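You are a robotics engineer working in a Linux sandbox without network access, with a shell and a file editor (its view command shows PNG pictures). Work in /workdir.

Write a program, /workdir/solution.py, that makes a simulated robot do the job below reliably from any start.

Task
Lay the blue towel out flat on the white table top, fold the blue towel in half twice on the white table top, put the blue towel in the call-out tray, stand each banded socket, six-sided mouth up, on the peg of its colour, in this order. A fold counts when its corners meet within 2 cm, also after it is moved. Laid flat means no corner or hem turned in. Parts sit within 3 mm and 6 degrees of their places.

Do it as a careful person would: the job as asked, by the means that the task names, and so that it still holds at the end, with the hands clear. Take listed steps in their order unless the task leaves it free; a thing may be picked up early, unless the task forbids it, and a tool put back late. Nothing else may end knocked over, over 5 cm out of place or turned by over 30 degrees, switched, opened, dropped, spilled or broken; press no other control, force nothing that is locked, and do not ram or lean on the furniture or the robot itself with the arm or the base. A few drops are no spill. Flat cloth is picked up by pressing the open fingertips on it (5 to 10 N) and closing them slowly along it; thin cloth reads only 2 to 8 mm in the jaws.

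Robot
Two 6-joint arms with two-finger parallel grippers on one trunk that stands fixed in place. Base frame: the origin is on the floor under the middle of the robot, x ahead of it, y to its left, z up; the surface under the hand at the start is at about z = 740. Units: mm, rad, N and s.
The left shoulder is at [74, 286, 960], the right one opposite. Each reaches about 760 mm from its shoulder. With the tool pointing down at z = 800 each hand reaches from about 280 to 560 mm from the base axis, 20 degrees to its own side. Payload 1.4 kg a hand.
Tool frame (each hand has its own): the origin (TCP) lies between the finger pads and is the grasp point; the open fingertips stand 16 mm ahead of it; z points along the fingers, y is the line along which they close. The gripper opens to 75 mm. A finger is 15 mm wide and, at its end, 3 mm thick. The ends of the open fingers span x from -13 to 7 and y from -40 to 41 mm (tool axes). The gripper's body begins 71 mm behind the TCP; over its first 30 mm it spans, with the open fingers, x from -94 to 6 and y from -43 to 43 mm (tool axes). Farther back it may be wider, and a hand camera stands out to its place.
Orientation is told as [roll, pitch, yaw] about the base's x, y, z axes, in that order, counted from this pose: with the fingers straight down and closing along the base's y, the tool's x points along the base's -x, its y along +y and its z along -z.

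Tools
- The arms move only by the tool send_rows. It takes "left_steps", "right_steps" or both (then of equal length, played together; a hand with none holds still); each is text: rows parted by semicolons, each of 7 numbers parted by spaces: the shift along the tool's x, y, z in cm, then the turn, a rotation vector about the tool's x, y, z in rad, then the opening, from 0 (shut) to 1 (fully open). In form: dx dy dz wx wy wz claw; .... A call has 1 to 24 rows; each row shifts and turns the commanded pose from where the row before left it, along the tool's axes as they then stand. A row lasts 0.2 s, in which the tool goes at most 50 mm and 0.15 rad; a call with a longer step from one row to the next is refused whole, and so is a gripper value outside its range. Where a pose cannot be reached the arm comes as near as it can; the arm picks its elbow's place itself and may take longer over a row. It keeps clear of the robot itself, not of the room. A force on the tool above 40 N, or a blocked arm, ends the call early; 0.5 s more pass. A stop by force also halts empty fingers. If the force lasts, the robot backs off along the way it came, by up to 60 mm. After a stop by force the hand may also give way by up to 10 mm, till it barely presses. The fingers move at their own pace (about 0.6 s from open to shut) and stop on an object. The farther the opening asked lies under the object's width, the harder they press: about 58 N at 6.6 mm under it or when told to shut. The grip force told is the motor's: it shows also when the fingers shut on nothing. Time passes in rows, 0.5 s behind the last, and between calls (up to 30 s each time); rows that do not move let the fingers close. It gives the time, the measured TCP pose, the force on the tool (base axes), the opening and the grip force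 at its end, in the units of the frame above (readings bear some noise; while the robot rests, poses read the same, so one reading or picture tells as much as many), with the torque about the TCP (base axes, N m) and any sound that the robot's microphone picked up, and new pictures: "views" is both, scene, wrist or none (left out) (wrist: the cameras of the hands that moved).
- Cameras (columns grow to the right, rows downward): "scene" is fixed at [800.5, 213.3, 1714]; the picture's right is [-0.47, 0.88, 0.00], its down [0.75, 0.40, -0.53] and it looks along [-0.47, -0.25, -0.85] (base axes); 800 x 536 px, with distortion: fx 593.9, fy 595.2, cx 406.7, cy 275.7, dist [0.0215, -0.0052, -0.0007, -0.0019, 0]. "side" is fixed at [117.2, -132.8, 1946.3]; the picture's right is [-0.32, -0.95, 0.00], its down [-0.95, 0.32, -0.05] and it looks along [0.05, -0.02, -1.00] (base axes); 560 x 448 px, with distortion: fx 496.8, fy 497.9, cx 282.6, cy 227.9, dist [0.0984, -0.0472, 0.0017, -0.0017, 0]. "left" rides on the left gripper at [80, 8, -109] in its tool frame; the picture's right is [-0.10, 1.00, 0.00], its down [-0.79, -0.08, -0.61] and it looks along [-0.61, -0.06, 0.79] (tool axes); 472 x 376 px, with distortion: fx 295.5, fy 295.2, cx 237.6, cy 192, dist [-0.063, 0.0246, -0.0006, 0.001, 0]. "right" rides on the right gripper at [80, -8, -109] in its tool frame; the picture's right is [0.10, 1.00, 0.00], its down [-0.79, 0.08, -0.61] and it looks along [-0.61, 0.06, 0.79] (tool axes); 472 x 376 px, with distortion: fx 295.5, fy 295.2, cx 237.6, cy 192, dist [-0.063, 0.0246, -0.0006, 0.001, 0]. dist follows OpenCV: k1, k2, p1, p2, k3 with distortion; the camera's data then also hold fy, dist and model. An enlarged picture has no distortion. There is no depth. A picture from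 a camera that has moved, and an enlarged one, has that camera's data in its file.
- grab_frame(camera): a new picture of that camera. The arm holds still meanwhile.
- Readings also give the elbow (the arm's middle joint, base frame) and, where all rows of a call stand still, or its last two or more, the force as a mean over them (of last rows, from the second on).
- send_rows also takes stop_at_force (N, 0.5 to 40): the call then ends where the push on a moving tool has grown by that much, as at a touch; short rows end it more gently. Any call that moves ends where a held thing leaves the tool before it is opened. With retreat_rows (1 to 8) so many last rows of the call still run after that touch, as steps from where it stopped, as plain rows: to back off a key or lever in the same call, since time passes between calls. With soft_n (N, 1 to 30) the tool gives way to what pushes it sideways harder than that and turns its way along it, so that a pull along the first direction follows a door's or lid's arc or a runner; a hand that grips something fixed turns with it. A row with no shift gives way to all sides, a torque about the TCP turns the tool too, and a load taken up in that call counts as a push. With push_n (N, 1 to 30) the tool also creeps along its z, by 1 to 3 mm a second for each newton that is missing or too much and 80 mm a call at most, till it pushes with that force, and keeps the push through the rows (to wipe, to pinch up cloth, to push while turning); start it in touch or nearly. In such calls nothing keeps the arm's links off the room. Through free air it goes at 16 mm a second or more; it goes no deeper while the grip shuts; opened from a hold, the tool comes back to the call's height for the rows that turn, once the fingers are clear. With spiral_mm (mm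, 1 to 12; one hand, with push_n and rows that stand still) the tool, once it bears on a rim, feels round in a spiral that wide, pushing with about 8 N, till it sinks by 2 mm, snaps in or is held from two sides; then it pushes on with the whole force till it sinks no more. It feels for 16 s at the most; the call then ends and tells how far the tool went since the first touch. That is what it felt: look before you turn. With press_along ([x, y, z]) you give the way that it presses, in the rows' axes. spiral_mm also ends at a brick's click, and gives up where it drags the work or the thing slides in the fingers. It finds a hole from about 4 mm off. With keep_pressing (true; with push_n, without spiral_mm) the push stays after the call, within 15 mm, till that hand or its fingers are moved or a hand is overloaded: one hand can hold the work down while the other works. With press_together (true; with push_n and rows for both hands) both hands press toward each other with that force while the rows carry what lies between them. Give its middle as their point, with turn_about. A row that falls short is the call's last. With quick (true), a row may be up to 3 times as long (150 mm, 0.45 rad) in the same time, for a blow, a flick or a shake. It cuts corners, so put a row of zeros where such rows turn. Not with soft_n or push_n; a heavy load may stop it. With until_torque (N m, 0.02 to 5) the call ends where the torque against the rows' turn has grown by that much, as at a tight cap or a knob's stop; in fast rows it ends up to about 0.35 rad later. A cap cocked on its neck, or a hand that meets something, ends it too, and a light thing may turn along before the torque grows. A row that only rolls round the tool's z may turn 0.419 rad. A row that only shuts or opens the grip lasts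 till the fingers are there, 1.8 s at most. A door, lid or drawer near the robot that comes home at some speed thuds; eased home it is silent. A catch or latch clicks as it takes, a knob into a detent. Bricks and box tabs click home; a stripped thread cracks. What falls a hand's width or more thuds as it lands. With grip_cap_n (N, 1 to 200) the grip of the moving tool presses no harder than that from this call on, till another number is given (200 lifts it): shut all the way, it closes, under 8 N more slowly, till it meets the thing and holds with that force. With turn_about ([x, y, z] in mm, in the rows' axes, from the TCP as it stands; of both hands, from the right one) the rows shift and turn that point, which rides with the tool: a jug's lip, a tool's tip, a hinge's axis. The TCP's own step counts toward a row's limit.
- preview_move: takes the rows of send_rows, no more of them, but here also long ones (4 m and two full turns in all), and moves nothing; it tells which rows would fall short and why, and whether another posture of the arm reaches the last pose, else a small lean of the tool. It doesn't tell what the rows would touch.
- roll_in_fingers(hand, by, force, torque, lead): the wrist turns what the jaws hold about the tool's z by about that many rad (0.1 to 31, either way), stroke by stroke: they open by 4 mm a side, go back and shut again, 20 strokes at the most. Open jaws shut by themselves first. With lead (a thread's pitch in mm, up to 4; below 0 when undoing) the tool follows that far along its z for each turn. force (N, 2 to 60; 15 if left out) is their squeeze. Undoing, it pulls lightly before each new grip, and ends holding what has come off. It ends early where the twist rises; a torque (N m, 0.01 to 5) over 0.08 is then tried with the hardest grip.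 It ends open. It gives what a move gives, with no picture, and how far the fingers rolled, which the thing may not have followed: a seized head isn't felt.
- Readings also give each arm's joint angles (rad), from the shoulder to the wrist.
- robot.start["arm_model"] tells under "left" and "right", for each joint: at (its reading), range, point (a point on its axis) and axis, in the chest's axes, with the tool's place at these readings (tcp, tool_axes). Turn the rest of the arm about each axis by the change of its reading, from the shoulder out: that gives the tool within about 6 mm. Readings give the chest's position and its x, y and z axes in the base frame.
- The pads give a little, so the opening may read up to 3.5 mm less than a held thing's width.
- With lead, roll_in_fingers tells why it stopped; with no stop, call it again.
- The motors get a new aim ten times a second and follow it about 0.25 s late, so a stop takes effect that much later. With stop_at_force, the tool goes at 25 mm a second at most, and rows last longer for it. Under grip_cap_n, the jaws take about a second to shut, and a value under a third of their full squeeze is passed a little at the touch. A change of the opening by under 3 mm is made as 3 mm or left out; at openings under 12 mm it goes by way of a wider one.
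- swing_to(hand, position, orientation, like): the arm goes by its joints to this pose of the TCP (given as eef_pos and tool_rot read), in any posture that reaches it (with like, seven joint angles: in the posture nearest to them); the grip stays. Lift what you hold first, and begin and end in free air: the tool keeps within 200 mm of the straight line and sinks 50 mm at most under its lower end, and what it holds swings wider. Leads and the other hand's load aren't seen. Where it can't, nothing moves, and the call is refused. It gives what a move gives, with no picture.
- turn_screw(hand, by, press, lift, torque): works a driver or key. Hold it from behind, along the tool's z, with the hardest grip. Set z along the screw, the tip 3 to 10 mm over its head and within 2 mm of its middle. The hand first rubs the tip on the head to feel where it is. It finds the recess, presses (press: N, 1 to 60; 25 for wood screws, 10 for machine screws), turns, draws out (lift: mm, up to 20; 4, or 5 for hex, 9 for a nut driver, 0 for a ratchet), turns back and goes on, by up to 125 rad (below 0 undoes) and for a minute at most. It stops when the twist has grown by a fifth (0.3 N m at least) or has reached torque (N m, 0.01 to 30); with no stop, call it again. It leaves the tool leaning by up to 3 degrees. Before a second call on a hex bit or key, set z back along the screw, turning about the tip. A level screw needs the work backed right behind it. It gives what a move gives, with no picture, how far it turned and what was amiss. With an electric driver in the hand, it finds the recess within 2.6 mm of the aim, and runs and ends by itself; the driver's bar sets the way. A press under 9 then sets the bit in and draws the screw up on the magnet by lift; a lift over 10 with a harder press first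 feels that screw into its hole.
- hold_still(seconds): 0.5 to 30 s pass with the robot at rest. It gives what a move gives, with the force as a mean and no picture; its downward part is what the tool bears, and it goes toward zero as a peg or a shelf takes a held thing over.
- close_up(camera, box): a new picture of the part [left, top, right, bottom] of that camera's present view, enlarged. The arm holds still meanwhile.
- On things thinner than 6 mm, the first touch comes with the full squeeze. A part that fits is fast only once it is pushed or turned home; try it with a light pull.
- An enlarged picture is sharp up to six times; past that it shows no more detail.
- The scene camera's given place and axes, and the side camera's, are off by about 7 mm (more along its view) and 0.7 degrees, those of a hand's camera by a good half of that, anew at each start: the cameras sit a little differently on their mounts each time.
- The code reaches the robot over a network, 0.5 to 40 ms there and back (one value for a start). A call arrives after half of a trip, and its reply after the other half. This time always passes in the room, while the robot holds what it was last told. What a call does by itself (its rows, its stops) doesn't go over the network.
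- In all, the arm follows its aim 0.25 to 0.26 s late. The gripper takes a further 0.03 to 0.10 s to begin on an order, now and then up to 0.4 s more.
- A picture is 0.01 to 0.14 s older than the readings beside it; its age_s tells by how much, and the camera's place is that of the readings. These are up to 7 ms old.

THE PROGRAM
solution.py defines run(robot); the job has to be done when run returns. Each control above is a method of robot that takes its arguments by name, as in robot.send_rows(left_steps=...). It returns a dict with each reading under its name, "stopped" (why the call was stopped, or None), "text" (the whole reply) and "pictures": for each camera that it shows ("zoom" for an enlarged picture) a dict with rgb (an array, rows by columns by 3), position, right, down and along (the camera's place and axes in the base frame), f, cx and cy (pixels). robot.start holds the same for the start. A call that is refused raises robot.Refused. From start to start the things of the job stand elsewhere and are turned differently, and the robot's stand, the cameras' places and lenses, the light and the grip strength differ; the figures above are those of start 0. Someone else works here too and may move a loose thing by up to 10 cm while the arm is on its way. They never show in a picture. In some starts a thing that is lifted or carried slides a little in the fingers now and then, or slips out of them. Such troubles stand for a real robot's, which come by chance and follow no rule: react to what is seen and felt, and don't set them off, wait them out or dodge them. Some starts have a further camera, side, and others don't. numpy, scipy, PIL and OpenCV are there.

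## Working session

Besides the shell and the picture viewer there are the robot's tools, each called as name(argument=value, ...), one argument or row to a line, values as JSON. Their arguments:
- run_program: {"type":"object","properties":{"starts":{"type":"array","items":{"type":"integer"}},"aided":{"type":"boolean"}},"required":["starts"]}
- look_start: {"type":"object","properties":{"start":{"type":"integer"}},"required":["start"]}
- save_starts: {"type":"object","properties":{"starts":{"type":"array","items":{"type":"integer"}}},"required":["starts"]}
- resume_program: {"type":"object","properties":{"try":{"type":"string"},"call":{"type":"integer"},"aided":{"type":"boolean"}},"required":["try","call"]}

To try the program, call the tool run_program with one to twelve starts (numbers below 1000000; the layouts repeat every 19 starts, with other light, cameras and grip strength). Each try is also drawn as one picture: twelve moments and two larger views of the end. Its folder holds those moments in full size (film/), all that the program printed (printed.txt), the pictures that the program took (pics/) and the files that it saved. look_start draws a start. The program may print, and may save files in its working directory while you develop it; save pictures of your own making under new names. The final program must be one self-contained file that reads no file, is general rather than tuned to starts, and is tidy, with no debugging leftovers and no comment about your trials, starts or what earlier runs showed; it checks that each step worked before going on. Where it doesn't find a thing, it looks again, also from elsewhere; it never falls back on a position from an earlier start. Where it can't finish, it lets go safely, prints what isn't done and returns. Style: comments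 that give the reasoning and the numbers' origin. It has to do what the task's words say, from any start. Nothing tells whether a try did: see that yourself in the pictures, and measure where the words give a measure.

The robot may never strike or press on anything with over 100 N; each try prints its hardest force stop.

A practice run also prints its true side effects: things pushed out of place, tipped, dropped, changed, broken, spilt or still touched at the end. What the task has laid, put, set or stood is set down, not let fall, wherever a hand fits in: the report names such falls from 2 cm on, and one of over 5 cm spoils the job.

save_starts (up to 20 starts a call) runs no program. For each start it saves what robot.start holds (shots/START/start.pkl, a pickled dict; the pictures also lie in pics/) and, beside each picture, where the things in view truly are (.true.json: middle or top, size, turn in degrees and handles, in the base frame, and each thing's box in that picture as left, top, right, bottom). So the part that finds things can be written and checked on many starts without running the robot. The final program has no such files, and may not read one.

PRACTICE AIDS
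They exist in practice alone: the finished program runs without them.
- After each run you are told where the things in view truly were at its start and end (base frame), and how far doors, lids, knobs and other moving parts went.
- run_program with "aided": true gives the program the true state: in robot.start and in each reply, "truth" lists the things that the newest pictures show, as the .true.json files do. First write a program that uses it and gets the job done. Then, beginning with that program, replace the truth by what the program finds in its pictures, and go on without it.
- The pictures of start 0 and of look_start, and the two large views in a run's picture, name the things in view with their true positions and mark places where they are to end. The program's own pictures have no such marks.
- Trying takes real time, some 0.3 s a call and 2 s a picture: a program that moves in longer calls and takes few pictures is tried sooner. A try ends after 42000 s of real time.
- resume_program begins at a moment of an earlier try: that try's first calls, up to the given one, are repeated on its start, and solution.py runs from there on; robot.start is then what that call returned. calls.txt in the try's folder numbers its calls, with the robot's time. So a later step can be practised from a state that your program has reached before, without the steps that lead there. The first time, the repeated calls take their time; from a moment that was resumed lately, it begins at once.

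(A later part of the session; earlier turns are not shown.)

```bash
cd /workdir && cat src/50_outline.py src/60_towel.py
```

```text
# ----------------------------------------------------------------------------------------------
# The towel's outline on the table
# ----------------------------------------------------------------------------------------------

TOWEL_LONG, TOWEL_SHORT = 432.0, 294.0  # measured on the flat towel
TOWEL_DIAGONAL = np.hypot(TOWEL_LONG, TOWEL_SHORT)
CLOTH_Z = TABLE_Z + 2.0


def blueness(view):
    """About 0.5 on the towel, 0.25 in its sheen and 0 on the table, whatever the colour cast."""
    r, g, b = np.moveaxis(np.log(cv2.GaussianBlur(view.rgb.astype(np.float32), (0, 0), 0.7) + 6), -1, 0)
    grey = (np.abs(b - r) < 0.35) & (np.abs(b - g) < 0.2) & (g > np.log(50))
    cast = [np.median(d[grey]) if grey.any() else 0.0 for d in (b - r, b - g)]
    return np.minimum(0.55 * (b - r - cast[0]), 1.2 * (b - g - cast[1]))


class Corner:
    """A point that juts out of the outline. `trust` tells how much it looks like a true corner."""

    def __init__(self, point, sides, trust):
        self.point, self.sides, self.trust = point, sides, trust


class Outline:
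    """The blue patch nearest to a place, as one view shows it on the table."""

    def __init__(self, view, near, half, tray, least_area=8000.0):
        self.view = view
        self.plan = Plan(at_height(near, CLOTH_Z), half, 1.0)
        points = self.plan.points()
        values = view.sample(points, blueness(view))
        blue = cv2.morphologyEx(np.uint8((np.nan_to_num(values) > 0.17) & ~tray(points)), cv2.MORPH_OPEN, np.ones((3, 3), np.uint8))
        patches = [c[:, 0] for c in cv2.findContours(blue, cv2.RETR_EXTERNAL, cv2.CHAIN_APPROX_NONE)[0]
                   if cv2.contourArea(c) > least_area]
        self.found = bool(patches)
        if not self.found:
            return
        patch = min(patches, key=lambda c: dist(self.plan.place(c), near).min())
        self.mask = cv2.fillPoly(np.zeros_like(blue), [patch], 1)
        self.depths = cv2.distanceTransform(np.pad(self.mask, 1), cv2.DIST_L2, 5)[1:-1, 1:-1]
        self.area = float(self.mask.sum())
        rim = self.plan.place(patch)
        length = np.r_[0, np.cumsum(dist(rim, np.roll(rim, -1, 0)))]
        closed = np.vstack([rim, rim[:1]])
        self.rim = np.stack([np.interp(np.arange(0, length[-1], 1.05), length, c) for c in closed.T], 1)  # about 1 mm apart
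        self.middle = self.plan.place(np.argwhere(self.mask).mean(0)[::-1])

    def depth(self, points):
        """How far inside the outline the points lie."""
        cells = self.plan.cells(points)
        return ndimage.map_coordinates(self.depths, [cells[..., 1], cells[..., 0]], order=1)

    def extreme(self, direction):
        return self.rim[(self.rim @ direction).argmax()]

    def corners(self):
        """A true corner is a sharp right angle between straight hems; the end of a fold seldom is."""
        rim = ndimage.gaussian_filter1d(self.rim, 1.0, axis=0, mode='wrap')
        before, after = np.roll(rim, 22, 0) - rim, np.roll(rim, -22, 0) - rim
        angle = np.arccos(np.clip((before * after).sum(1) / np.linalg.norm(before, axis=1) / np.linalg.norm(after, axis=1), -1, 1))
        tips = np.flatnonzero((angle == ndimage.minimum_filter1d(angle, 35, mode='wrap')) & (angle < 2.5)
                              & (self.depth(rim + (before + after) / 3) > 0.5))
        corners = []
        for tip in tips:
            lines = [rim[(tip + way * np.arange(5, 36)) % len(rim)] for way in (-1, 1)]
            sides = [unit(line[-8:].mean(0) - line[:8].mean(0)) for line in lines]
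            bow = sum(np.cross(line - line.mean(0), side)[:, 2].std() for line, side in zip(lines, sides))
            along = np.linalg.lstsq(np.stack([sides[0], -sides[1]], 1), lines[1].mean(0) - lines[0].mean(0), rcond=None)[0]
            apex = lines[0].mean(0) + along[0] * sides[0]
            blunt = dist(apex, self.rim).min()
            skew = np.degrees(np.arcsin(np.clip(sides[0] @ sides[1], -1, 1)))
            trust = 1 / (1 + (skew / 14) ** 2 + (bow / 1.5) ** 2 + (blunt / 4) ** 2)
            corners.append(Corner(apex if blunt < 4 else rim[tip], sides, trust))
        return corners

    def rectangle(self, along):
        """Where the hems of a four-sided outline meet. The first side runs nearest to `along`, and the
        third corner lies to the left of it."""
        box = at_height(cv2.boxPoints(cv2.minAreaRect(self.rim[:, :2].astype(np.float32))), CLOTH_Z)
        if np.cross(box[1] - box[0], box[2] - box[1])[2] < 0:
            box = box[::-1]
        box = np.roll(box, -np.argmax([unit(b - a) @ along for a, b in zip(box, np.roll(box, -1, 0))]), 0)
        corners = []
        for k, corner in enumerate(box):
            ways = unit(box[k - 1] - corner), unit(box[(k + 1) % 4] - corner)
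            u, v = ((self.rim - corner) @ way for way in ways)
            hems = u[(v > 20) & (v < 75) & (u < v)], v[(u > 20) & (u < 75) & (v < u)]
            corners.append(corner + sum(way * (np.median(hem) if len(hem) else 0) for way, hem in zip(ways, hems)))
        return np.array(corners)

    def pinch_spot(self, near, R, opening, inset, free):
        """The spot nearest to a point where both fingertips stand `inset` inside the cloth, or None."""
        spots = Plan(at_height(near, CLOTH_Z), 100, 2.0).points().reshape(-1, 3)
        half = R[:, 1] * (opening + 3) / 2  # a fingertip is 3 mm thick and 15 wide
        wide = np.cross(R[:, 1], UP) * 7.5
        spots = spots[np.minimum.reduce([self.depth(spots + k * half + j * wide) for k in (-1, 0, 1) for j in (-1, 1)]) >= inset]
        behind = -R[:, 2] * 35 / -R[2, 2]  # where the fingers pass the height of a socket
        spots = spots[np.all([free(spots + k * half + j * behind) for k in (-1, 1) for j in (0, 1)], 0)]
        return spots[dist(spots, near).argmin()] if len(spots) else None

    def as_seen(self, spot, view, clear):
        """Where a hand's camera shows a spot of this outline, or None if the towel has been moved."""
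        rim = ndimage.gaussian_filter1d(self.rim, 3.0, axis=0, mode='wrap')
        normals = np.cross(np.roll(rim, -4, 0) - np.roll(rim, 4, 0), UP)[::4]
        rim, normals = rim[::4], normals / np.linalg.norm(normals, axis=1, keepdims=True)
        normals *= np.sign(np.mean(self.depth(rim - 4 * normals) - self.depth(rim + 4 * normals)))
        across = np.arange(-20, 20.1, 0.5)
        lines = rim[:, None] + normals[:, None] * across[:, None]
        shown = clear(lines).all(1)
        if shown.sum() < 20:
            return None
        rim, normals = rim[shown], normals[shown]
        offset, fall = peak_of(-ndimage.gaussian_filter1d(view.sample(lines[shown], blueness(view)), 2.0, order=1, axis=1), across)
        found, nadir = rim + normals * offset[:, None], at_height(view.p, CLOTH_Z)
        spread = np.array([8.0, 8.0, 0.02, 0.025])  # shift, turn, and scale from an error in the camera's height

        def misfit(x):
            placed = spot + (rim - spot) @ rot([0, 0, x[2]]).T + [x[0], x[1], 0]
            return np.r_[((nadir + (placed - nadir) * (1 + x[3]) - found) * normals).sum(1) * (fall > 0.01) / 2, x / spread]

        fit = least_squares(misfit, np.zeros(4), loss='soft_l1', x_scale=spread)
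        agree = (np.abs(fit.fun[:-4]) < 2) & (fall > 0.01)
        print('as_seen', fmt(fit.x, 3), len(agree), '%.2f' % agree.mean())
        return spot + [fit.x[0], fit.x[1], 0] if agree.mean() > 0.6 else None


def lowest_point(views, held, clear_of_fingers):
    """The lowest point of the cloth that hangs from `held`, carved from a hand camera's views, or None.

    A single view gives no depth; the cloth is then taken to hang straight under the hand.
    """
    cell = 3.0
    points = Plan(at_height(held, 0), 135, cell).points() + np.arange(held[2] - 545, held[2] - 150, cell)[:, None, None, None] * UP
    cloth, seen = np.ones(points.shape[:-1], bool), 0
    for view in views:
        # The tip is often pale with sheen. So is a window, but not in the same place from all sides.
        blue = view.sample(points, cv2.dilate(np.float32(blueness(view) > 0.11), np.ones((5, 5), np.uint8)))
        clear = clear_of_fingers(view, points)
        cloth &= ~clear | (blue > 0.5)
        seen = seen + clear
    if len(views) == 1:
        cloth &= np.abs((points - held) @ unit(at_height(held - views[0].p, 0))) < 6
    parts, count = ndimage.label(cloth & (seen >= min(len(views), 3)), np.ones((3, 3, 3)))
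    if not count:
        return None
    sizes = np.bincount(parts.ravel())
    towel = points[(parts > 0) & (sizes[parts] > 0.1 * sizes[1:].max())]
    bottom = towel[:, 2].min()
    tip = towel[towel[:, 2].argmin()]
    return at_height(towel[(towel[:, 2] < bottom + 20) & (dist(towel, tip) < 25)].mean(0), bottom + cell)


# ----------------------------------------------------------------------------------------------
# Taking hold of the towel and letting it go
# ----------------------------------------------------------------------------------------------

PINCH_OPENING = 48.0  # the towel is stiff: between fingers much closer than 40 mm it does not buckle up
PINCH_FORCE = 7.0     # the task asks for 5 to 10 N
INSET = 9.0           # of the fingertips from the outline
HELD = INSET + 1.5 + PINCH_OPENING  # from the hem to where the cloth leaves the inner finger
SET_DOWN = 8.0        # height of the fingers' ends over the cloth's bed when they let go
SLOW = 60.0           # mm/s near things: the arm stops 0.25 s late, and at this pace stays well under 100 N
ARM_GAP = 60.0
LONGEST_HANG = 500.0  # held this high near a corner, the towel clears the tray and the sockets


class Cloth:
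    def __init__(self, shop):
        self.shop, self.rig, self.lane = shop, shop.rig, shop.lane
        self.middle = shop.lane.place(TOWEL_SHORT / 2, 100)

    def survey(self, park=True):
        """The towel's outlines in the fixed cameras, the one seen most from above first."""
        rig, shop = self.rig, self.shop
        if park:
            rig.park()
        for half in (340, 520):
            square = [self.middle + (x, y, 0) for x in (-half, half) for y in (-half, half)]
            views = [rig.look_at(name, square) for name in rig.fixed]
            outlines = [o for o in (Outline(view, self.middle, half + 100, shop.rail.covers) for view in views) if o.found]
            whole = [o for o in outlines if self.in_full_view(o)]
            if whole or not park:
                break
        outlines = sorted(whole or outlines, key=lambda o: -unit(o.view.p - o.middle)[2])
        if not outlines:
            raise GiveUp('the towel was not found')
        self.middle = outlines[0].middle
        return outlines

    def in_full_view(self, outline):
        arms = np.vstack([self.rig.body(hand, *self.rig.pose(hand)) for hand in HANDS])
        view, rim = outline.view, outline.rim[::10]
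        sights = (rim - view.p) / np.linalg.norm(rim - view.p, axis=1, keepdims=True)
        return view.shows(rim, 3).all() and np.linalg.norm(np.cross(sights[:, None], arms - view.p), axis=-1).min() > 40

    def holds(self, hand):
        return self.rig.jaws[hand] == 0 and self.rig.opening(hand) > 0.7  # empty jaws read 0, cloth 1.3 mm or more

    def plan_pinch(self, outline, hand, corner, yaw):
        """Cost, spot and tool axes of the best pinch at a corner, or None if it is out of reach.

        The ridge should run along `yaw`, where the cloth will be pulled taut; it then leaves no pleat.
        """
        rig, best = self.rig, None
        for turn in (0, 0.25, -0.25, 0.5, -0.5, 0.8, -0.8, 1.2, -1.2, 1.57):
            for flip in (0, np.pi):
                cost = 40 * abs(turn) + 8 * flip
                spot = outline.pinch_spot(corner, aim(yaw + turn), PINCH_OPENING, INSET, self.shop.free_for_fingers)
                if spot is None or (best and cost + dist(spot, corner) >= best[0]):
                    continue
                lean = rig.least_lean(hand, [spot, spot + 40 * UP], yaw + turn + flip)
                if lean is None:
                    continue
                R = aim(yaw + turn + flip, lean)
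                cost += dist(spot, corner) + 25 * abs(lean)
                if (best is None or cost < best[0]) and min(rig.arm_gap({hand: (spot + up * UP, R)}) for up in (0, 65, 130)) > ARM_GAP:
                    best = cost, spot, R
        return best

    def hover(self, hand, spot, R, height):
        """Brings the open hand over a spot. Returns its camera's view, or None if it did not get there."""
        rig = self.rig
        rig.jaws[hand] = FULL_OPENING
        over = rig.within_reach(hand, at_height(spot, TABLE_Z + height), R)
        rig.move({hand: rig.way_to(hand, *over)}, speed=240, rest=1)
        return rig.look(hand) if rig.reached(hand, over[0]) else None

    def pinch_corners(self, grips):
        """Takes the cloth at corners: {hand: (corner, spot, axes)}. The hands' own cameras settle the last
        millimetres, and show if the towel no longer lies as it was seen."""
        for opening, inset in ((PINCH_OPENING, INSET), (PINCH_OPENING + 8, INSET + 5)):
            poses = {}
            for hand, (corner, spot, R) in grips.items():
                if not self.holds(hand):
                    view = self.hover(hand, spot, R, 65)
                    near = view and Outline(view, spot, 130, self.shop.rail.covers, least_area=1200)
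                    exact = near.pinch_spot(corner, R, opening, inset, self.shop.free_for_fingers) if near and near.found else None
                    if exact is None or dist(exact, spot) > 30:
                        return False
                    poses[hand] = at_height(exact, self.shop.bed(exact)), R
            if self.close_on(poses, opening):
                return True
        return False

    def pinch_at(self, outline, poses, height, *how):
        """Takes the flat or folded towel at given spots. `height` lets the hands' cameras see its hems."""
        exact = {}
        for hand, (spot, R) in poses.items():
            view = self.hover(hand, spot, R, height)
            spot = view and outline.as_seen(spot, view, lambda points: self.rig.clear_of_fingers(hand, view, points))
            if spot is None:
                return False
            exact[hand] = at_height(spot, TABLE_Z), R
        return self.close_on(exact, *how)

    def pressing(self, hands, force):
        down = unit(sum(self.rig.axes(hand).T @ -UP for hand in hands))
        return dict(push_n=force, press_along=down.tolist())

    def slide_jaws(self, hands, opening, along, force):
        """Opens or shuts fingertips that press on the cloth, 6 mm a row. With `along`, the hands
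        move that way by half of the change, so that one finger stays where it is."""
        rig = self.rig
        rig.jaws.update({hand: opening for hand in hands})
        for _ in range(5):  # a ridge that buckles between the fingers can pass for a loss and end the call
            now = max(rig.opening(hand) for hand in hands)
            openings = np.linspace(now, opening, int(abs(opening - now) / 6) + 2)
            steps = [(abs(b - a) / 2, b) for a, b in zip(openings, openings[1:])] + [(0, opening)] * 2
            rows = {hand: [np.r_[rig.axes(hand).T @ along * step / 10, 0, 0, 0, gap / FULL_OPENING] for step, gap in steps] for hand in hands}
            if 'left the tool' not in (rig.send(rows, **self.pressing(hands, force))['stopped'] or ''):
                break

    def close_on(self, poses, opening=PINCH_OPENING, force=PINCH_FORCE, along=np.zeros(3), thick=2.0):
        rig, hands = self.rig, list(poses)
        rig.jaws.update({hand: opening for hand in hands})
        for height, speed in ((45, 150), (thick + 12, SLOW), (thick + 5, SLOW)):  # each step makes good what the last one fell short of
            goals = {hand: [(spot + height * UP, R)] for hand, (spot, R) in poses.items()}
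            if rig.move(goals, speed=speed)['stopped'] or not all(rig.reached(hand, goals[hand][0][0]) for hand in hands):
                return False
        for hand in hands:
            rig.set_jaws(hand, [opening] * 8, **self.pressing([hand], force))
        self.slide_jaws(hands, 0, along, force)
        return self.carry({hand: [(at_height(rig.tip(hand), spot[2] + 22 + thick), R)] for hand, (spot, R) in poses.items()}, speed=100)

    def carry(self, paths, **options):
        """Moves hands that hold cloth. Tells whether they got there and all still hold it."""
        for _ in range(6):
            stopped = self.rig.move(paths, **options)['stopped']
            if not (stopped and 'left the tool' in stopped and all(map(self.holds, paths))):
                break
            # A ridge that settles in the jaws can pass for a loss and end the call; go on from there.
            passed = min(np.linalg.norm([pose[0] - self.rig.tip(hand) for pose in path], axis=1).argmin() for hand, path in paths.items())
            paths = {hand: path[passed:] for hand, path in paths.items()}
        return not stopped and all(map(self.holds, paths))

    def let_go(self, hands, along=np.zeros(3)):
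        """Opens the fingers. Moving by half the opening meanwhile keeps the trailing finger at rest."""
        rig = self.rig
        rig.jaws.update({hand: PINCH_OPENING for hand in hands})
        rig.shift(hands, along * PINCH_OPENING / 2, speed=SLOW, rest=2)
        rig.shift(hands, UP * 50, speed=120)

    def spread(self, hands, along, opening, further):
        """Undoes a pinch: the fingertips press on the cloth, open, and wipe what is left of the ridge flat."""
        rig, press = self.rig, self.pressing(hands, 5.0)
        rig.set_jaws(hands, [0] * 6, **press)
        rig.jaws.update({hand: opening for hand in hands})
        steps = [(opening / 16, opening * k / 8) for k in range(1, 9)] + [(further / 5, opening)] * 5
        rig.send({hand: [np.r_[rig.axes(hand).T @ along * step / 10, 0, 0, 0, gap / FULL_OPENING] for step, gap in steps]
                  for hand in hands}, **press)
        rig.shift(hands, UP * 60, speed=120)

    def put_down(self):
        """Lowers whatever is still held to the lane, so that nothing falls."""
        rig, lane = self.rig, self.lane
        hands = [hand for hand in HANDS if self.holds(hand)]
        rig.park([hand for hand in HANDS if hand not in hands])
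        paths = {}
        for hand in hands:
            tip, way = rig.tip(hand), []
            if tip[2] > TABLE_Z + 60 or lane.gap(tip) > 30:
                side = np.clip((tip - lane.origin) @ lane.side, 80, TOWEL_LONG)
                if lane.gap(tip) > 30:
                    way = [at_height(point, max(tip[2], TABLE_Z + LONGEST_HANG)) for point in (tip, lane.place(200, side))]
                tip = lane.place(80, side)
            paths[hand] = rig.carry_poses(hand, way + [at_height(tip, CLOTH_Z + 2 * SET_DOWN)], yaw_of(rig.axes(hand)))
        if hands:
            self.carry(paths, speed=120)
            self.let_go(hands)

    def hem_poses(self, span, way, inset=15.0):
        """Poses that lead the hem between the hands along (out, up) over the lane."""
        rig, lane = self.rig, self.lane
        line = rig.tip('right') - rig.tip('left')
        turn = wrap(heading(lane.side) - heading(line)) if dist(line, [0, 0]) > 150 else 0.0
        return {hand: rig.carry_poses(hand, [lane.place(out, inset + side, up) for out, up in way],
                                      yaw_of(rig.axes(hand)) + turn if turn and hand == 'right' else heading(lane.side))
                for hand, side in zip(HANDS, (0, span))}
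```

```bash
cd /workdir && cat src/62_lay.py src/80_job.py
```

```text
# ----------------------------------------------------------------------------------------------
# Laying the towel out flat
# ----------------------------------------------------------------------------------------------

BITE = 18.0      # how far over its tip a hanging corner is taken
HANG_Z = 1500.0  # from here the longest hang ends at shoulder height, where level fingers reach freely
DROP = TOWEL_SHORT - HELD  # how far the towel hangs under a pinched long hem


class Laying(Cloth):
    """Hangs the towel from a long hem and draws it onto the table, till it lies flat.

    What hung lowest comes to lie cleanly. So the towel is first drawn outward, which leaves
    clean corners on the near side, and then by those toward the robot.
    """

    def __init__(self, shop):
        super().__init__(shop)
        self.random = np.random.default_rng(0)  # varies the choice of corner, so that a failure is not repeated

    def lay_out(self):
        """Returns the flat towel's outline."""
        lane, tries, clean = self.lane, 0, False
        for _ in range(24):
            outlines = self.survey()
            outline = outlines[0]
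            if self.lies_flat(outline):
                return outline
            ends = [outline.extreme(-lane.out + way * lane.side) for way in (-1, 1)]
            open_enough = outline.area > 0.55 * TOWEL_LONG * TOWEL_SHORT and dist(*ends) > 0.72 * TOWEL_LONG
            grips = [self.plan_pinch(outline, hand, end, heading(ends[1] - ends[0])) for hand, end in zip(HANDS, ends)] \
                if open_enough and tries < 5 else [None]
            if all(grips):
                tries += 1
                corners = self.likely_corners(outlines)
                clean = clean and all(any(dist(c.point, end) < 12 and c.trust > 0.2 for c in corners) for end in ends)
                print('near hem', fmt(ends), '%.0f' % dist(*ends), clean)
                span = self.pinch_corners({hand: (end, *grip[1:]) for hand, end, grip in zip(HANDS, ends, grips)}) \
                    and self.hang(DROP + 70, taut=abs(dist(*ends) - TOWEL_LONG) < 10)
                final = clean and span and abs(span + 30 - TOWEL_LONG) < 25
            else:
                tries, final = 0, False
                span = self.take_any_corner(outlines) and self.take_lowest_corner() and self.take_long_hem()
            done = span and (self.lay_flat(span) if final else self.lay_outward(span))
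            clean = done and not final
            if not done:
                print('FAILED')
                self.put_down()
        raise GiveUp('the towel would not lie flat')

    def lies_flat(self, outline):
        """A hem turned in makes a side short, a corner turned in leaves it blunt."""
        box = outline.rectangle(self.lane.side)
        short_by = np.array([TOWEL_LONG, TOWEL_SHORT] * 2) - dist(box, np.roll(box, -1, 0))
        blunt = dist(box[:, None], outline.rim).min(1)
        print('flat? short by %s area %.3f blunt %s' % (fmt(short_by), outline.area / TOWEL_LONG / TOWEL_SHORT, fmt(blunt)))
        return outline.area > 0.975 * TOWEL_LONG * TOWEL_SHORT and np.abs(short_by).max() < 9 and blunt.max() < 8

    def likely_corners(self, outlines):
        """The first outline's corners. One that lies on the table is in the same place in all views."""
        corners = outlines[0].corners()
        for other in outlines[1:]:
            seconds = other.corners()
            for corner in corners:
                same = [c.trust for c in seconds if dist(c.point, corner.point) < 12]
                corner.trust = (corner.trust + max(same, default=0.0)) / 2
        return corners

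    def take_any_corner(self, outlines):
        """The right hand pinches what looks most like a corner; the nearer it is, the longer the towel hangs.

        What it cannot reach, the left hand takes, so as to put it down in the lane.
        """
        outline, corners = outlines[0], self.likely_corners(outlines)
        for hand in ('right', 'left'):
            choices = []
            for corner in corners:
                grip = self.plan_pinch(outline, hand, corner.point, heading(corner.point - outline.middle) + np.pi / 2)
                if grip:
                    worth = corner.trust + dist(corner.point, outline.middle) / 300 - grip[0] / 200 + self.random.uniform(0, 0.2)
                    choices.append((worth, corner.point, *grip[1:]))
            if choices:
                return self.pinch_corners({hand: max(choices, key=lambda choice: choice[0])[1:]}) and hand == 'right'
        return False

    def hanging_place(self):
        """A spot over the lane that is far enough from both shoulders for level fingers."""
        spots = np.array([self.lane.place(out, side) for out in range(100, 300, 20) for side in range(0, 400, 20)])
        cost = (np.abs(dist(spots, SHOULDER['left']) - 590) + 2 * np.maximum(320 - dist(spots, SHOULDER['right']), 0)
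                + 2 * np.maximum(dist(spots, SHOULDER['right']) - 400, 0) + np.maximum(150 - self.shop.gap(spots), 0))
        return spots[cost.argmin()]

    def take_lowest_corner(self):
        """Wherever the towel hangs from, its lowest point is a corner. The left hand takes that in the air."""
        rig, place = self.rig, self.hanging_place()
        yaw = heading(place - SHOULDER['right'])
        clear = 200 if self.lane.gap(rig.tip('right')) < 30 else LONGEST_HANG
        if not self.carry({'right': [rig.within_reach('right', at_height(rig.tip('right'), TABLE_Z + clear), rig.axes('right')),
                                     (at_height(place, max(1200, TABLE_Z + clear)), aim(yaw, 1.1)), (at_height(place, HANG_Z), aim(yaw, 1.95))]}, speed=200):
            return False
        held = rig.tip('right')
        yaw = heading(held - SHOULDER['left'])
        lowest = at_height(held, 1030)
        for _ in range(3):
            rig.jaws['left'] = FULL_OPENING
            views = []
            for turn, back in ((0, 220), (-0.6, 190), (0.5, 190), (0, 90)):
                R = aim(yaw + turn, 1.5 if back > 100 else 1.6 + max(lowest[2] - 1020, 0) / 550)
                rig.move({'left': rig.way_to('left', lowest - back * R[:, 2], R)}, speed=240, rest=2)
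                views.append(rig.look('left'))
                if turn >= 0:
                    lowest = lowest_point(views, held, lambda view, points: rig.clear_of_fingers('left', view, points))
                if lowest is None or not self.holds('right'):
                    return False
            print('lowest', fmt(lowest)); true_corners()
            rig.go('left', lowest + BITE * UP + 26 * R[:, 2], R, speed=100, rest=1)
            rig.set_jaws('left', [50, 25, 0, 0, 0])
            if self.holds('left'):
                return True
            rig.jaws['left'] = FULL_OPENING
            rig.shift('left', -130 * R[:, 2])
        return False

    def take_long_hem(self):
        """The left hand keeps its corner while the right one works round to the other end of its long hem.

        Laid down from two hands, the hem that runs leftmost from the kept corner has no cloth on it.
        Any other hem may, and what lies on a hem stays draped over it when it is lifted. If the free
        hem is the short one, laying the towel down by it frees the long one. Returns the hands' span.
        """
        rig, lane = self.rig, self.lane
        span = self.hang(DROP + 100)
        for _ in range(3):
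            short = span and span < TOWEL_SHORT
            first = self.lane_depth()
            # Under a diagonal the side corners hang 170 to 250 mm deep, under a short hem some 390.
            way = [(first, 440), (first, 410), (first - 110, 350), (40, 610 - first)] if short \
                else [(first, 290), (first, 255), (first - 150, 170), (60, 30), (40, 20)]
            if not (span and self.carry(self.hem_poses(span, way), speed=130)):
                return None
            self.let_go(['right'])
            rig.park(['right'])
            self.middle = lane.place(TOWEL_SHORT / 2, span / 2)
            # Leaning, the left hand leaves room for the right one.
            held = rig.tip('left')
            poses = [(held + rise * UP, aim(heading(lane.side) + 0.5, lean)) for lean in (0.8, 0.6, 0.4) for rise in (0, 25)]
            if not self.carry({'left': [next((pose for pose in poses if rig.room('left', *pose) > 0.1), rig.pose('left'))]}):
                return None
            outline = self.survey(park=False)[0]
            rim = outline.rim[dist(outline.rim, held) > 150] - held
            if not len(rim):
                return None
            corner = outline.extreme(toward(max(np.arctan2(rim @ lane.out, rim @ lane.side)) + heading(lane.side) + 0.7))
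            grip = self.plan_pinch(outline, 'right', corner, heading(corner - held))
            print('hem end', fmt(corner), 'dist %.0f' % dist(corner, held), grip and grip[0])
            if not (grip and self.pinch_corners({'right': (corner, *grip[1:])})):
                return None
            span = self.hang(440)
            if span is None or span > TOWEL_SHORT + 30:
                return span
        return None

    def hang(self, up, taut=False):
        """Lifts the towel between the hands and pulls it taut. Returns their span, or None if it slipped."""
        rig = self.rig
        span = np.linalg.norm(rig.tip('right') - rig.tip('left')) - (0 if taut else 10)
        ends = self.hem_poses(span, [(150, up)])
        rise = max(TABLE_Z + 190 - min(rig.tip(hand)[2] for hand in HANDS), 0)
        if not self.carry({hand: [rig.within_reach(hand, rig.tip(hand) + rise * UP, rig.axes(hand))] + ends[hand] for hand in HANDS}, speed=170):
            return None
        span = span if taut else self.stretch()
        print('span', span); rig.look('scene'); true_corners()
        return span

    def stretch(self):
        """The right hand creeps away till the cloth is taut. The push is told beyond the joints'
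        friction, which would set off a stop by force at once."""
        rig, span = self.rig, 0.0
        while all(map(self.holds, HANDS)):
            line = rig.tip('right') - rig.tip('left')
            if np.linalg.norm(line) < span + 12 or np.linalg.norm(line) > TOWEL_DIAGONAL:
                return np.linalg.norm(line) - 12  # this much the pull has stretched it
            span = np.linalg.norm(line)
            rig.set_jaws('right', [0] * 12, push_n=4.0, press_along=(rig.axes('right').T @ unit(line)).tolist())
        return None

    def lane_depth(self):
        """How far out the hanging towel may meet the table; the tray and the left arm's reach limit that."""
        for out in range(410, 270, -10):
            point = self.lane.place(out, 15, DROP + 20)
            if self.shop.gap(self.lane.place(out, 0)) > 25 \
                    and np.allclose(self.rig.carry_poses('left', [point], heading(self.lane.side))[0][0], point):
                break
        return out

    def lay_outward(self, span):
        """The lower hem meets the table on a gentle slope, which turns it backward wherever it hangs
        between 170 and 260 mm deep. How the held hem lands does not matter."""
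        last = min(self.lane_depth() - 40, 290)
        if not self.carry(self.hem_poses(span, [(0, 310), (0, 265), (140, 170), (last, 75), (last - 70, 20)]), speed=130):
            return False
        self.let_go(HANDS)
        self.middle = self.lane.place(TOWEL_SHORT / 2, span / 2)
        return True

    def lay_flat(self, span):
        """Draws the towel toward the robot. The hem hangs over the pinch's ridge like a flap; sinking
        a little backward at the end turns it forward, under the leading fingertips."""
        first = self.lane_depth()
        last = max(first - 300, 65)
        touch = first - last - 190  # the rest of the way lays the hanging length down
        way = [(first, DROP + 40), (first, DROP + 18), (first - touch, DROP - 30), (last + 40, 62), (last, 50)]
        if not (self.carry(self.hem_poses(span, way), speed=130)
                and self.carry(self.hem_poses(span, [(last + 15, SET_DOWN)]), speed=SLOW)):
            return False
        self.spread(HANDS, -self.lane.out, PINCH_OPENING + 8, 45)
        self.middle = self.lane.place(TOWEL_SHORT / 2, span / 2)
        return True


# ----------------------------------------------------------------------------------------------
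# The job
# ----------------------------------------------------------------------------------------------

class Shop:
    """What is known of the workplace: the tray, the table's edge, the sockets and the towel's lane."""

    def __init__(self, rig, calibration):
        self.rig, self.rail = rig, calibration.rail
        self.edge = TableEdge(self.rail, [fitted for name, _, fitted, _ in calibration.sightings if name in HANDS]
                              + [self.rail.seen_from(view) for view in rig.fixed.values()])
        self.sockets = {}
        self.lane = None
        rig.ground = self.ground

    def gap(self, points):
        """Distance on the table to the tray or the nearest socket's side."""
        gaps = [self.rail.tray_gap(points)] + [dist(points, place) - 14 for place in self.sockets.values()]
        return np.min(gaps, 0)

    def ground(self, points):
        return TABLE_Z + 31.0 * (self.gap(points) < 25)  # sockets are 30 mm high, the tray 28

    def free_for_fingers(self, points):
        in_bay = (np.abs(self.rail.local(points) - BAY_CENTRE)[..., :2] < BAY_HALF - 15).all(-1)
        return in_bay | (self.gap(points) > 20) & (self.edge.depth(points) > 8) & (chest_gap(at_height(points, 800)) > 25)

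    def is_open_table(self, points):
        """Within the lane's length and in front of the table's middle, clear of its edge and of the chest."""
        side = (points - self.lane.origin) @ self.lane.side
        return (side < TOWEL_DIAGONAL + 30) & (self.edge.depth(points) > 15) & (self.edge.depth(points) < 620) & (points[..., 0] > CHEST[1, 0] + 20)

    def bed(self, point):
        """Height of what cloth at a point lies on: the table, or the tray's floor."""
        return TABLE_Z + 4.0 * (self.rail.tray_gap(point) == 0)
```

```bash
cd /workdir && cat src/64_fold.py dev/debug.py dev/p24.py dev/q.py dev/lg.sh dev/snaps.sh build.sh
```

```text
# ----------------------------------------------------------------------------------------------
# Folding the towel and putting it in the tray
# ----------------------------------------------------------------------------------------------

TURNS = (np.pi / 2, -np.pi / 2)  # between the way that the jaws close and the hand's yaw


def trailing(R, forward, angle):
    """Tool axes tilted so that the fingers point back against the way that the hand goes."""
    return rot(np.cross(UP, forward) * angle) @ R


class Towel(Laying):
    """A fold is made by pinching the towel along its middle and lifting it: the ridge becomes the crease,
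    and the halves hang corner to corner. Then it is drawn onto the table by the crease."""

    def __init__(self, shop):
        super().__init__(shop)
        self.tray_ways = self.ways_into_tray()
        self.table_way = self.way_onto_table() if self.tray_ways else (None, None)
        if self.table_way[0] is None:
            raise GiveUp('no hand reaches from the towel to the tray')

    def fold_lengthwise(self, outline):
        rig, lane = self.rig, self.lane
        box = outline.rectangle(lane.side)
        ends = np.array([box[0] + box[3], box[1] + box[2]]) / 2
        along, inset = unit(ends[1] - ends[0]), 22.0
        spots = ends + np.outer([inset, -inset], along)
        span, drop = dist(*spots), (TOWEL_SHORT - PINCH_OPENING) / 2
        # Each hand keeps one lean all the way, so as not to wring the crease; that limits the way's length.
        for first in range(250, 160, -10):
            way = [(first, drop + 35), (first, drop + 16), (first - min(first - 140, 80), drop - 18), (60, 22), (40, SET_DOWN)]
            points = {hand: [lane.place(out, inset + side, up) for out, up in way] for hand, side in zip(HANDS, (0, span))}
            leans = {hand: rig.least_lean(hand, points[hand] + [spot, spot + 90 * UP], heading(lane.side)) for hand, spot in zip(HANDS, spots)}
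            if None not in leans.values():
                break
        else:
            return False
        print('fold1', first, leans)
        if not self.pinch_at(outline, {hand: (spot, aim(heading(along), leans[hand])) for hand, spot in zip(HANDS, spots)}, 100):
            return False
        snap(self, 'pinched')
        if not self.carry({hand: [(at_height(rig.tip(hand), CLOTH_Z + drop + 40), rig.axes(hand))] for hand in HANDS}, speed=100):
            return False
        snap(self, 'lifted')
        if not self.carry({hand: [(point, aim(heading(lane.side), leans[hand])) for point in points[hand]] for hand in HANDS}, speed=100):
            return False
        snap(self, 'laid')
        self.let_go(HANDS, -lane.out)
        self.middle = lane.place(100, TOWEL_LONG / 2)
        return True

    def way_down(self, hand, end, forward, turn, way, leans, most):
        """Strain and poses of a hand that draws the packet forward onto its bed, or None.

        `way` lists the distance before the end, the height and how far the fingers should trail;
        they trail more, up to `most`, where the arm needs that for its reach.
        """
        choices = []
        for lean in leans:
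            R, poses, strain = aim(heading(forward) + turn, lean), [], 3 * abs(lean)
            for back, up, least in way[::-1]:
                tip = end - back * forward + up * UP
                trail = next((t for t in np.arange(least, most, 0.1) if self.rig.room(hand, tip, trailing(R, forward, t)) > 0.05), None)
                if trail is None:
                    break
                poses.insert(0, (tip, trailing(R, forward, trail)))
                strain += trail - least
            else:
                choices.append((strain, poses))
        return min(choices, key=lambda choice: choice[0], default=None)

    def ways_into_tray(self):
        """(strain, poses, hand, turn, forward) of all ways along the bay, the easiest first.

        The packet hangs 180 mm deep from its spine, which comes to lie 40 mm beyond the fingers.
        """
        rail, ways = self.shop.rail, []
        for hand in HANDS:
            for forward in (rail.R[:, 1], -rail.R[:, 1]):
                for turn in TURNS:
                    for run in (225, 205, 185):
                        way = self.way_down(hand, rail.place(BAY_CENTRE) + 105 * forward, forward, turn,
                                            [(run, 200, 0.2), (run - 110, 152, 0.3), (40, 45, 0.5), (0, 16, 0.5)], (0, 0.15, -0.15, 0.3, -0.3), 1.35)
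                        if way:
                            ways.append((way[0] + (225 - run) / 50, way[1], hand, turn, forward))
        return sorted(ways, key=lambda way: way[0])

    def way_into_tray(self, spine, facing):
        """The easiest way for a packet whose spine lies there, and the lean of the hand that pinches it."""
        choices, leans = [], {}
        for way in self.tray_ways:
            hand, turn = way[2:4]
            if (hand, turn) not in leans:
                leans[hand, turn] = self.rig.least_lean(hand, [spine, spine + 120 * UP], heading(facing) + turn)
            if leans[hand, turn] is not None:
                choices.append((way[0] + 5 * abs(leans[hand, turn]), way[1:], leans[hand, turn]))
        return min(choices, key=lambda choice: choice[0], default=None)

    def way_onto_table(self):
        """Poses and direction in which the right hand lays the twice folded towel down, for the hand that takes it on.

        Hems stick where they touch the table. So the lowest one, 215 mm under the fingers, meets it on a
        gentle slope, and the packet is drawn on its tail as far as there is room, which combs the layers.
        """
        lane, shop, best = self.lane, self.shop, (np.inf, None, None)
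        for end in (lane.place(out, side) for out in range(70, 240, 40) for side in range(30, 440, 40)):
            for forward in map(toward, np.radians(range(0, 360, 15))):
                for turn in TURNS:
                    aside = toward(heading(forward) + turn)  # the packet spans 115 mm against this and 70 along it
                    for run in (430, 360, 300):
                        swept = np.array([end - back * forward + step * aside for back in np.linspace(-45, run + 30, 8) for step in (-115, -20, 70)])
                        if (430 - run) / 100 >= best[0] or shop.gap(swept).min() < 15 or not shop.is_open_table(swept).all():
                            continue
                        way = self.way_down('right', end, forward, turn, [(run, 240, 0.2), (run - 155, 170, 0.2), (120, 150, 0.2),
                                                                          (40, 45, 0.5), (0, 16, 0.5)], [0], 0.75)
                        if way:
                            strain = way[0] + (430 - run) / 100
                            onward = strain + self.tray_ways[0][0] < best[0] and self.way_into_tray(end + 20 * forward - 40 * aside, forward)
                            if onward and strain + onward[0] < best[0]:
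                                best = strain + onward[0], way[1], forward
                            break
        print('way onto table', best[0], best[1] and fmt([p[0] for p in best[1]]), best[1] and fmt([np.arccos(-p[1][2, 2]) for p in best[1]], 2))
        return best[1:]

    def fold_across(self, outline):
        """The right hand makes the second fold."""
        rig = self.rig
        box = outline.rectangle(self.lane.side)
        out = np.cross(UP, unit(box[1] + box[2] - box[0] - box[3]))
        spot = box.mean(0) + Q.get('a2', 40) * out  # the first crease is stiff, and carries the ridge across from the open side
        lean = rig.least_lean('right', [spot, spot + 180 * UP], heading(out))
        if lean is None or not self.pinch_at(outline, {'right': (spot, aim(heading(out), lean))}, 180, Q.get('o2', 56.0), Q.get('f2', 15.0)):
            return False
        snap(self, 'pinched')
        return self.draw_down('right', *self.table_way, 270)

    def draw_down(self, hand, poses, forward, clear):
        """Lifts what the hand holds to `clear` mm over the table, leads it through the poses and lets go."""
        rig = self.rig
        if not self.carry({hand: [rig.within_reach(hand, at_height(rig.tip(hand), TABLE_Z + clear), rig.axes(hand))]}, speed=100):
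            return False
        snap(self, 'lifted')
        over = rig.within_reach(hand, at_height(poses[0][0], TABLE_Z + clear), poses[0][1], 0.03)
        if not self.carry({hand: [over, poses[0]]}, speed=120, rest=4):
            return False
        snap(self, 'over')
        if not (self.carry({hand: poses[1:-1]}, speed=150) and self.carry({hand: poses[-1:]}, speed=100)):
            return False
        fingers = poses[-1][1][:, 2]
        rig.jaws[hand] = 26.0
        rig.shift(hand, 11 * np.cross(np.cross(fingers, forward), fingers) / np.linalg.norm(np.cross(fingers, forward)), speed=SLOW, rest=2)  # keeps the lower finger off the bed
        rig.shift(hand, -45 * fingers, speed=SLOW)
        self.middle = poses[-1][0] - 70 * forward
        return True

    def is_folded(self, outline, sides, along):
        box = outline.rectangle(along)
        over = dist(box, np.roll(box, -1, 0)) - np.tile(sides, 2)
        blunt = dist(box[:, None], outline.rim).min(1)
        print('folded? over', fmt(over), 'blunt', fmt(blunt), 'area %.3f' % (outline.area / np.prod(sides)))
        return True

    def put_in_tray(self, outline):
        """Takes the packet by its spine and draws it into the bay.

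        Friction alone would not bring up four layers. So one finger rests on them, while the other
        sweeps the spine toward it from the bare table, tilted down by the packet's thickness.
        """
        box = outline.rectangle(self.table_way[1])
        facing = unit(box[1] + box[2] - box[0] - box[3])
        opening, deep = 70.0, 50.0
        spot = (box[1] + box[2]) / 2 - facing * (deep - opening / 2)
        choice = self.way_into_tray(spot, facing)
        if choice is None:
            return False
        _, (poses, hand, turn, forward), lean = choice
        print('into tray', hand, turn, lean, fmt([p[0] for p in poses]), fmt([np.arccos(-p[1][2, 2]) for p in poses], 2))
        if not self.pinch_at(outline, {hand: (spot, trailing(aim(heading(facing) + turn, lean), facing, 0.1))}, 120, opening, 8.0, -facing, 8.0):
            return False
        snap(self, 'pinched')
        return self.draw_down(hand, poses, forward, 250)


# ---- dev only ----
import time, pickle
np.set_printoptions(suppress=True, linewidth=200)
def fmt(a, n=0):
    a = np.round(np.asarray(a, float), n)
    return str((a.astype(int) if n == 0 else a).tolist()).replace(' ', '')
import builtins
_log = open('log.txt', 'w') if __name__ != 'offline' else None
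def print(*a, loud=False, **k):
    builtins.print(*a, file=_log, flush=True, **k)
    if loud: builtins.print(*a, **k)
class Dbg:
    cal = None
    truth = {}; n = 0; verbose = True; views = []; t0 = time.time(); rig = None
_call = Rig.call
def _dcall(self, control, **a):
    t = time.time(); r = _call(self, control, **a); Dbg.n += 1; Dbg.rig = self
    for th in r.get('truth') or []:
        Dbg.truth[th['name'] + ('_bay' if th['name'] == 'call-out tray' and 'top' in th else '')] = th
    if control == 'send_rows' and (Dbg.verbose or r['stopped']):
        hs = [h for h in HANDS if h + '_steps' in a]
        print('  #%d t%.0f' % (Dbg.n, r['clock']), 'r%d' % (a[hs[0] + '_steps'].count(';') + 1), ' | '.join('%s %s F%s o%.1f g%.0f' % (h[0], fmt(self.tip(h)), fmt(r[h + '_force']), r[h + '_opening'], r[h + '_gripper_force']) for h in hs), (r['stopped'] or '')[:110])
    return r
Rig.call = _dcall
def _keep(f):
    def g(self, name, *a):
        v = f(self, name, *a)
        Dbg.views.append(dict(n=Dbg.n, name=name, p=v.p, R=v.R, pic={k: x for k, x in v.picture.items() if k != 'rgb'}, poses={h: self.pose(h) for h in HANDS}, truth=dict(Dbg.truth), corners=true_corners(False) if Dbg.cal and Dbg.cal.rail and 'call-out tray_bay' in Dbg.truth else None, opening={h: self.opening(h) for h in HANDS}))
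        v.n = Dbg.n; cv2.imwrite('v%03d_%s.png' % (Dbg.n, name), v.rgb[..., ::-1])
        pickle.dump(Dbg.views, open('views.pkl', 'wb'))
        return v
    return g
Rig.look = _keep(Rig.look); Rig.look_at = _keep(Rig.look_at)
def true_corners(show=True):
    t = Dbg.truth.get('blue towel')
    if t is None: return None
    c = mine(t['own_corners'])
    if show: print('     towel', fmt(c), t['lies_open'], 'top', t['top_z'], 'apart', fmt(sorted(np.linalg.norm(c[i] - c[j]) for i in range(4) for j in range(i)), 0)[1:-1].split(',')[1::4])
    return c
def mine(p):
    T = Dbg.truth['call-out tray_bay']; Q = rot([0, 0, np.radians(T['yaw'] + 90)])
    return Dbg.cal.rail.place((np.asarray(p, float) - T['top']) @ Q + BAY_CENTRE)
_ci = Calibration.__init__
def _dci(self, rig):
    _ci(self, rig); Dbg.cal = self
    for th in rig.robot.start.get('truth') or []:
        Dbg.truth[th['name'] + ('_bay' if th['name'] == 'call-out tray' and 'top' in th else '')] = th
Calibration.__init__ = _dci
def save_state(rig, cal, **more):
    pickle.dump(dict(arms={h: (a.error, a.mount) for h, a in rig.arms.items()}, fixed={n: (v.picture, v.p, v.R) for n, v in rig.fixed.items()},
        lenses={n: v.picture for n, v in rig.lenses.items()}, rail=(*cal.rail.origin[:2], cal.rail.yaw), truth=Dbg.truth, **more), open('state.pkl', 'wb'))
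def load_state(robot, path, n=0):
    s = pickle.load(open(path, 'rb'))
    rig = Rig.__new__(Rig); rig.robot = robot; rig.reply = robot.start; rig.arms = {}
    for h in HANDS:
        a = Arm.__new__(Arm); a.hand = h; a.error, a.mount = s['arms'][h]; rig.arms[h] = a
    rig.fixed = {n: View(*v) for n, v in s['fixed'].items()}; rig.lenses = {n: View(p) for n, p in s['lenses'].items()}
    if robot.start is not None and 'left_opening' in robot.start:
        rig.jaws = {h: 0.0 if robot.start[h + '_gripper_force'] > 3 else robot.start[h + '_opening'] for h in HANDS}
    Dbg.truth.update(s.get('truth', {})); cal = Calibration(rig); cal.rail = Rail(*s['rail']); Dbg.n = n; Dbg.rig = rig
    pickle.dump(s, open('state.pkl', 'wb'))
    return rig, cal, s
def restore(robot):
    """Claims the first queued experiment whose moment matches the clock."""
    import glob, os
    for f in sorted(glob.glob('/workdir/tmp/queue/*.pkl')):
        q = pickle.load(open(f, 'rb'))
        t = float(open('/workdir/runs/%s/calls.txt' % q['run']).read().split('\n')[q['call'] - 1].split()[1])
        if abs(t - robot.start['clock']) < 0.11:
            try: os.rename(f, f + '.done')
            except OSError: continue
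            break
    else: raise SystemExit('nothing queued')
    rig, cal, s = load_state(robot, '/workdir/runs/%s/state.pkl' % q['run'], q['call'])
    shop = Shop.__new__(Shop); shop.rig, shop.rail = rig, cal.rail; rig.ground = shop.ground
    shop.edge = TableEdge.__new__(TableEdge); vars(shop.edge).update(s['edge'])
    shop.lane = Lane.__new__(Lane); vars(shop.lane).update(s['lane']); shop.sockets = s['sockets']
    print('EXP', q, loud=True); Q.update(q)
    return rig, shop, q
def true_sockets(): return {k.split()[0]: mine(t['centre']) for k, t in Dbg.truth.items() if 'socket' in k}
_sv = Cloth.survey
def _dsv(self, **k):
    o = _sv(self, **k); print('survey at', Dbg.n, len(o)); true_corners(); return o
Cloth.survey = _dsv
Q = {}
def snap(t, what):
    rig = t.rig; c = np.mean([rig.tip(h) for h in HANDS if t.holds(h)] or [t.middle], 0)
    rig.look_at('scene', [at_height(c, z) + (x, y, 0) for x in (-200, 200) for y in (-260, 260) for z in (740, 850)]); print('SNAP', what, Dbg.n, end=''); true_corners()
def metrics(what, t):
    c = true_corners(False); D = np.linalg.norm(c[:, None] - c, axis=-1)
    print('RES %-6s' % what, 't%.0f #%d' % (t.rig.reply['clock'], Dbg.n), 'open', Dbg.truth['blue towel']['lies_open'], 'd01 %.0f d23 %.0f d03 %.0f d12 %.0f d02 %.0f d13 %.0f' % (D[0, 1], D[2, 3], D[0, 3], D[1, 2], D[0, 2], D[1, 3]), loud=True)
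    return D
def towel_round(t, o=None, k=0):
    if k <= 0: o = t.lay_out(); metrics('flat', t)
    if k <= 1:
        if not t.fold_lengthwise(o): return print('RES fold1 failed', loud=True)
        o = t.survey()[0]; t.is_folded(o, (TOWEL_LONG, TOWEL_SHORT / 2), t.lane.side); D = metrics('fold1', t)
        if np.sort(D.ravel())[7] > 30: return
    if k <= 2:
        if not t.fold_across(o): return print('RES fold2 failed', loud=True)
        o = t.survey()[0]; t.is_folded(o, (TOWEL_LONG / 2, TOWEL_SHORT / 2), t.table_way[1]); D = metrics('fold2', t)
        if D.max() > 50: return
    if not t.put_in_tray(o): return print('RES tray failed', loud=True)
    o = t.survey()[0]; t.is_folded(o, (TOWEL_LONG / 2, TOWEL_SHORT / 2), t.shop.rail.R[:, 1]); metrics('tray', t)
def limit(t, seconds):
    survey = t.survey
    def limited(**k):
        o = survey(**k)
        if k.get('park', True) and t.rig.reply['clock'] > seconds and sys._getframe(1).f_code.co_name == 'lay_out' and not t.lies_flat(o[0]): raise GiveUp('time')
        return o
    t.survey = limited
import sys
def run(robot):
    if robot.start['clock'] > 1:
        rig, shop, q = restore(robot); t = Towel(shop); t.middle = true_corners(False).mean(0) if 'middle' not in q else np.array(q['middle'])
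        limit(t, rig.reply['clock'] + q.get('limit', 300))
        try: towel_round(t, t.survey()[0] if q.get('stage', 1) else None, q.get('stage', 1))
        except GiveUp as e: print(e, loud=True)
        return
    rig = Rig(robot); cal = Calibration(rig); Dbg.verbose = False
    cal.run(); shop = Shop(rig, cal); shop.sockets = true_sockets()
    shop.lane = Lane(shop.rail, shop.edge, shop.sockets.values())
    save_state(rig, cal, edge=vars(shop.edge), lane=vars(shop.lane), sockets=shop.sockets); print('calibrated at', Dbg.n)
    print('lane', fmt(shop.lane.origin), fmt(shop.lane.out, 2))
    Dbg.verbose = True
    t = Towel(shop); limit(t, 520)
    try:
        while True: towel_round(t); t.put_down()
    except GiveUp as e: print(e, loud=True)
"""q.py RUN CALL "k=v,..." ... : queue experiments"""
import sys, pickle, time
for i, a in enumerate(sys.argv[3:] or ['']):
    pickle.dump(dict(run=sys.argv[1], call=int(sys.argv[2]), **eval('dict(%s)' % a)), open('/workdir/tmp/queue/%.3f_%d.pkl' % (time.time(), i), 'wb'))
#!/bin/bash
grep -vE '^  #' /workdir/runs/$1/log.txt | cut -c1-${2:-110}; grep -E '^  #.*(stopped|ended)' /workdir/runs/$1/log.txt | cut -c1-190
#!/bin/bash
# snaps.sh cols width run... : montage of SNAP pictures and the last scene picture
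c=$1; w=$2; shift 2; f=""
for r in "$@"; do d=/workdir/runs/$r; l=$(grep SNAP $d/log.txt | awk -v d=$d '{printf "%s/v%03d_scene.png ", d, $3}'); last=$(ls $d/v*_scene.png | sort -V | tail -1); f="$f $l"; [[ "$l" == *"$last"* ]] || f="$f $last"; done
python3 /workdir/dev/m.py /workdir/tmp/a.png $c $w $f
#!/bin/bash
# build.sh            -> final program;  build.sh dev/x.py -> with debug hooks and that run()
cd /workdir
if [ -z "$1" ]; then cat src/[0-9]*.py > solution.py; else cat src/[0-9]*.py dev/debug.py "$@" > solution.py; fi
python3 -c "import ast;ast.parse(open('solution.py').read())"
cat src/[0-9]*.py > dev/core.py
```

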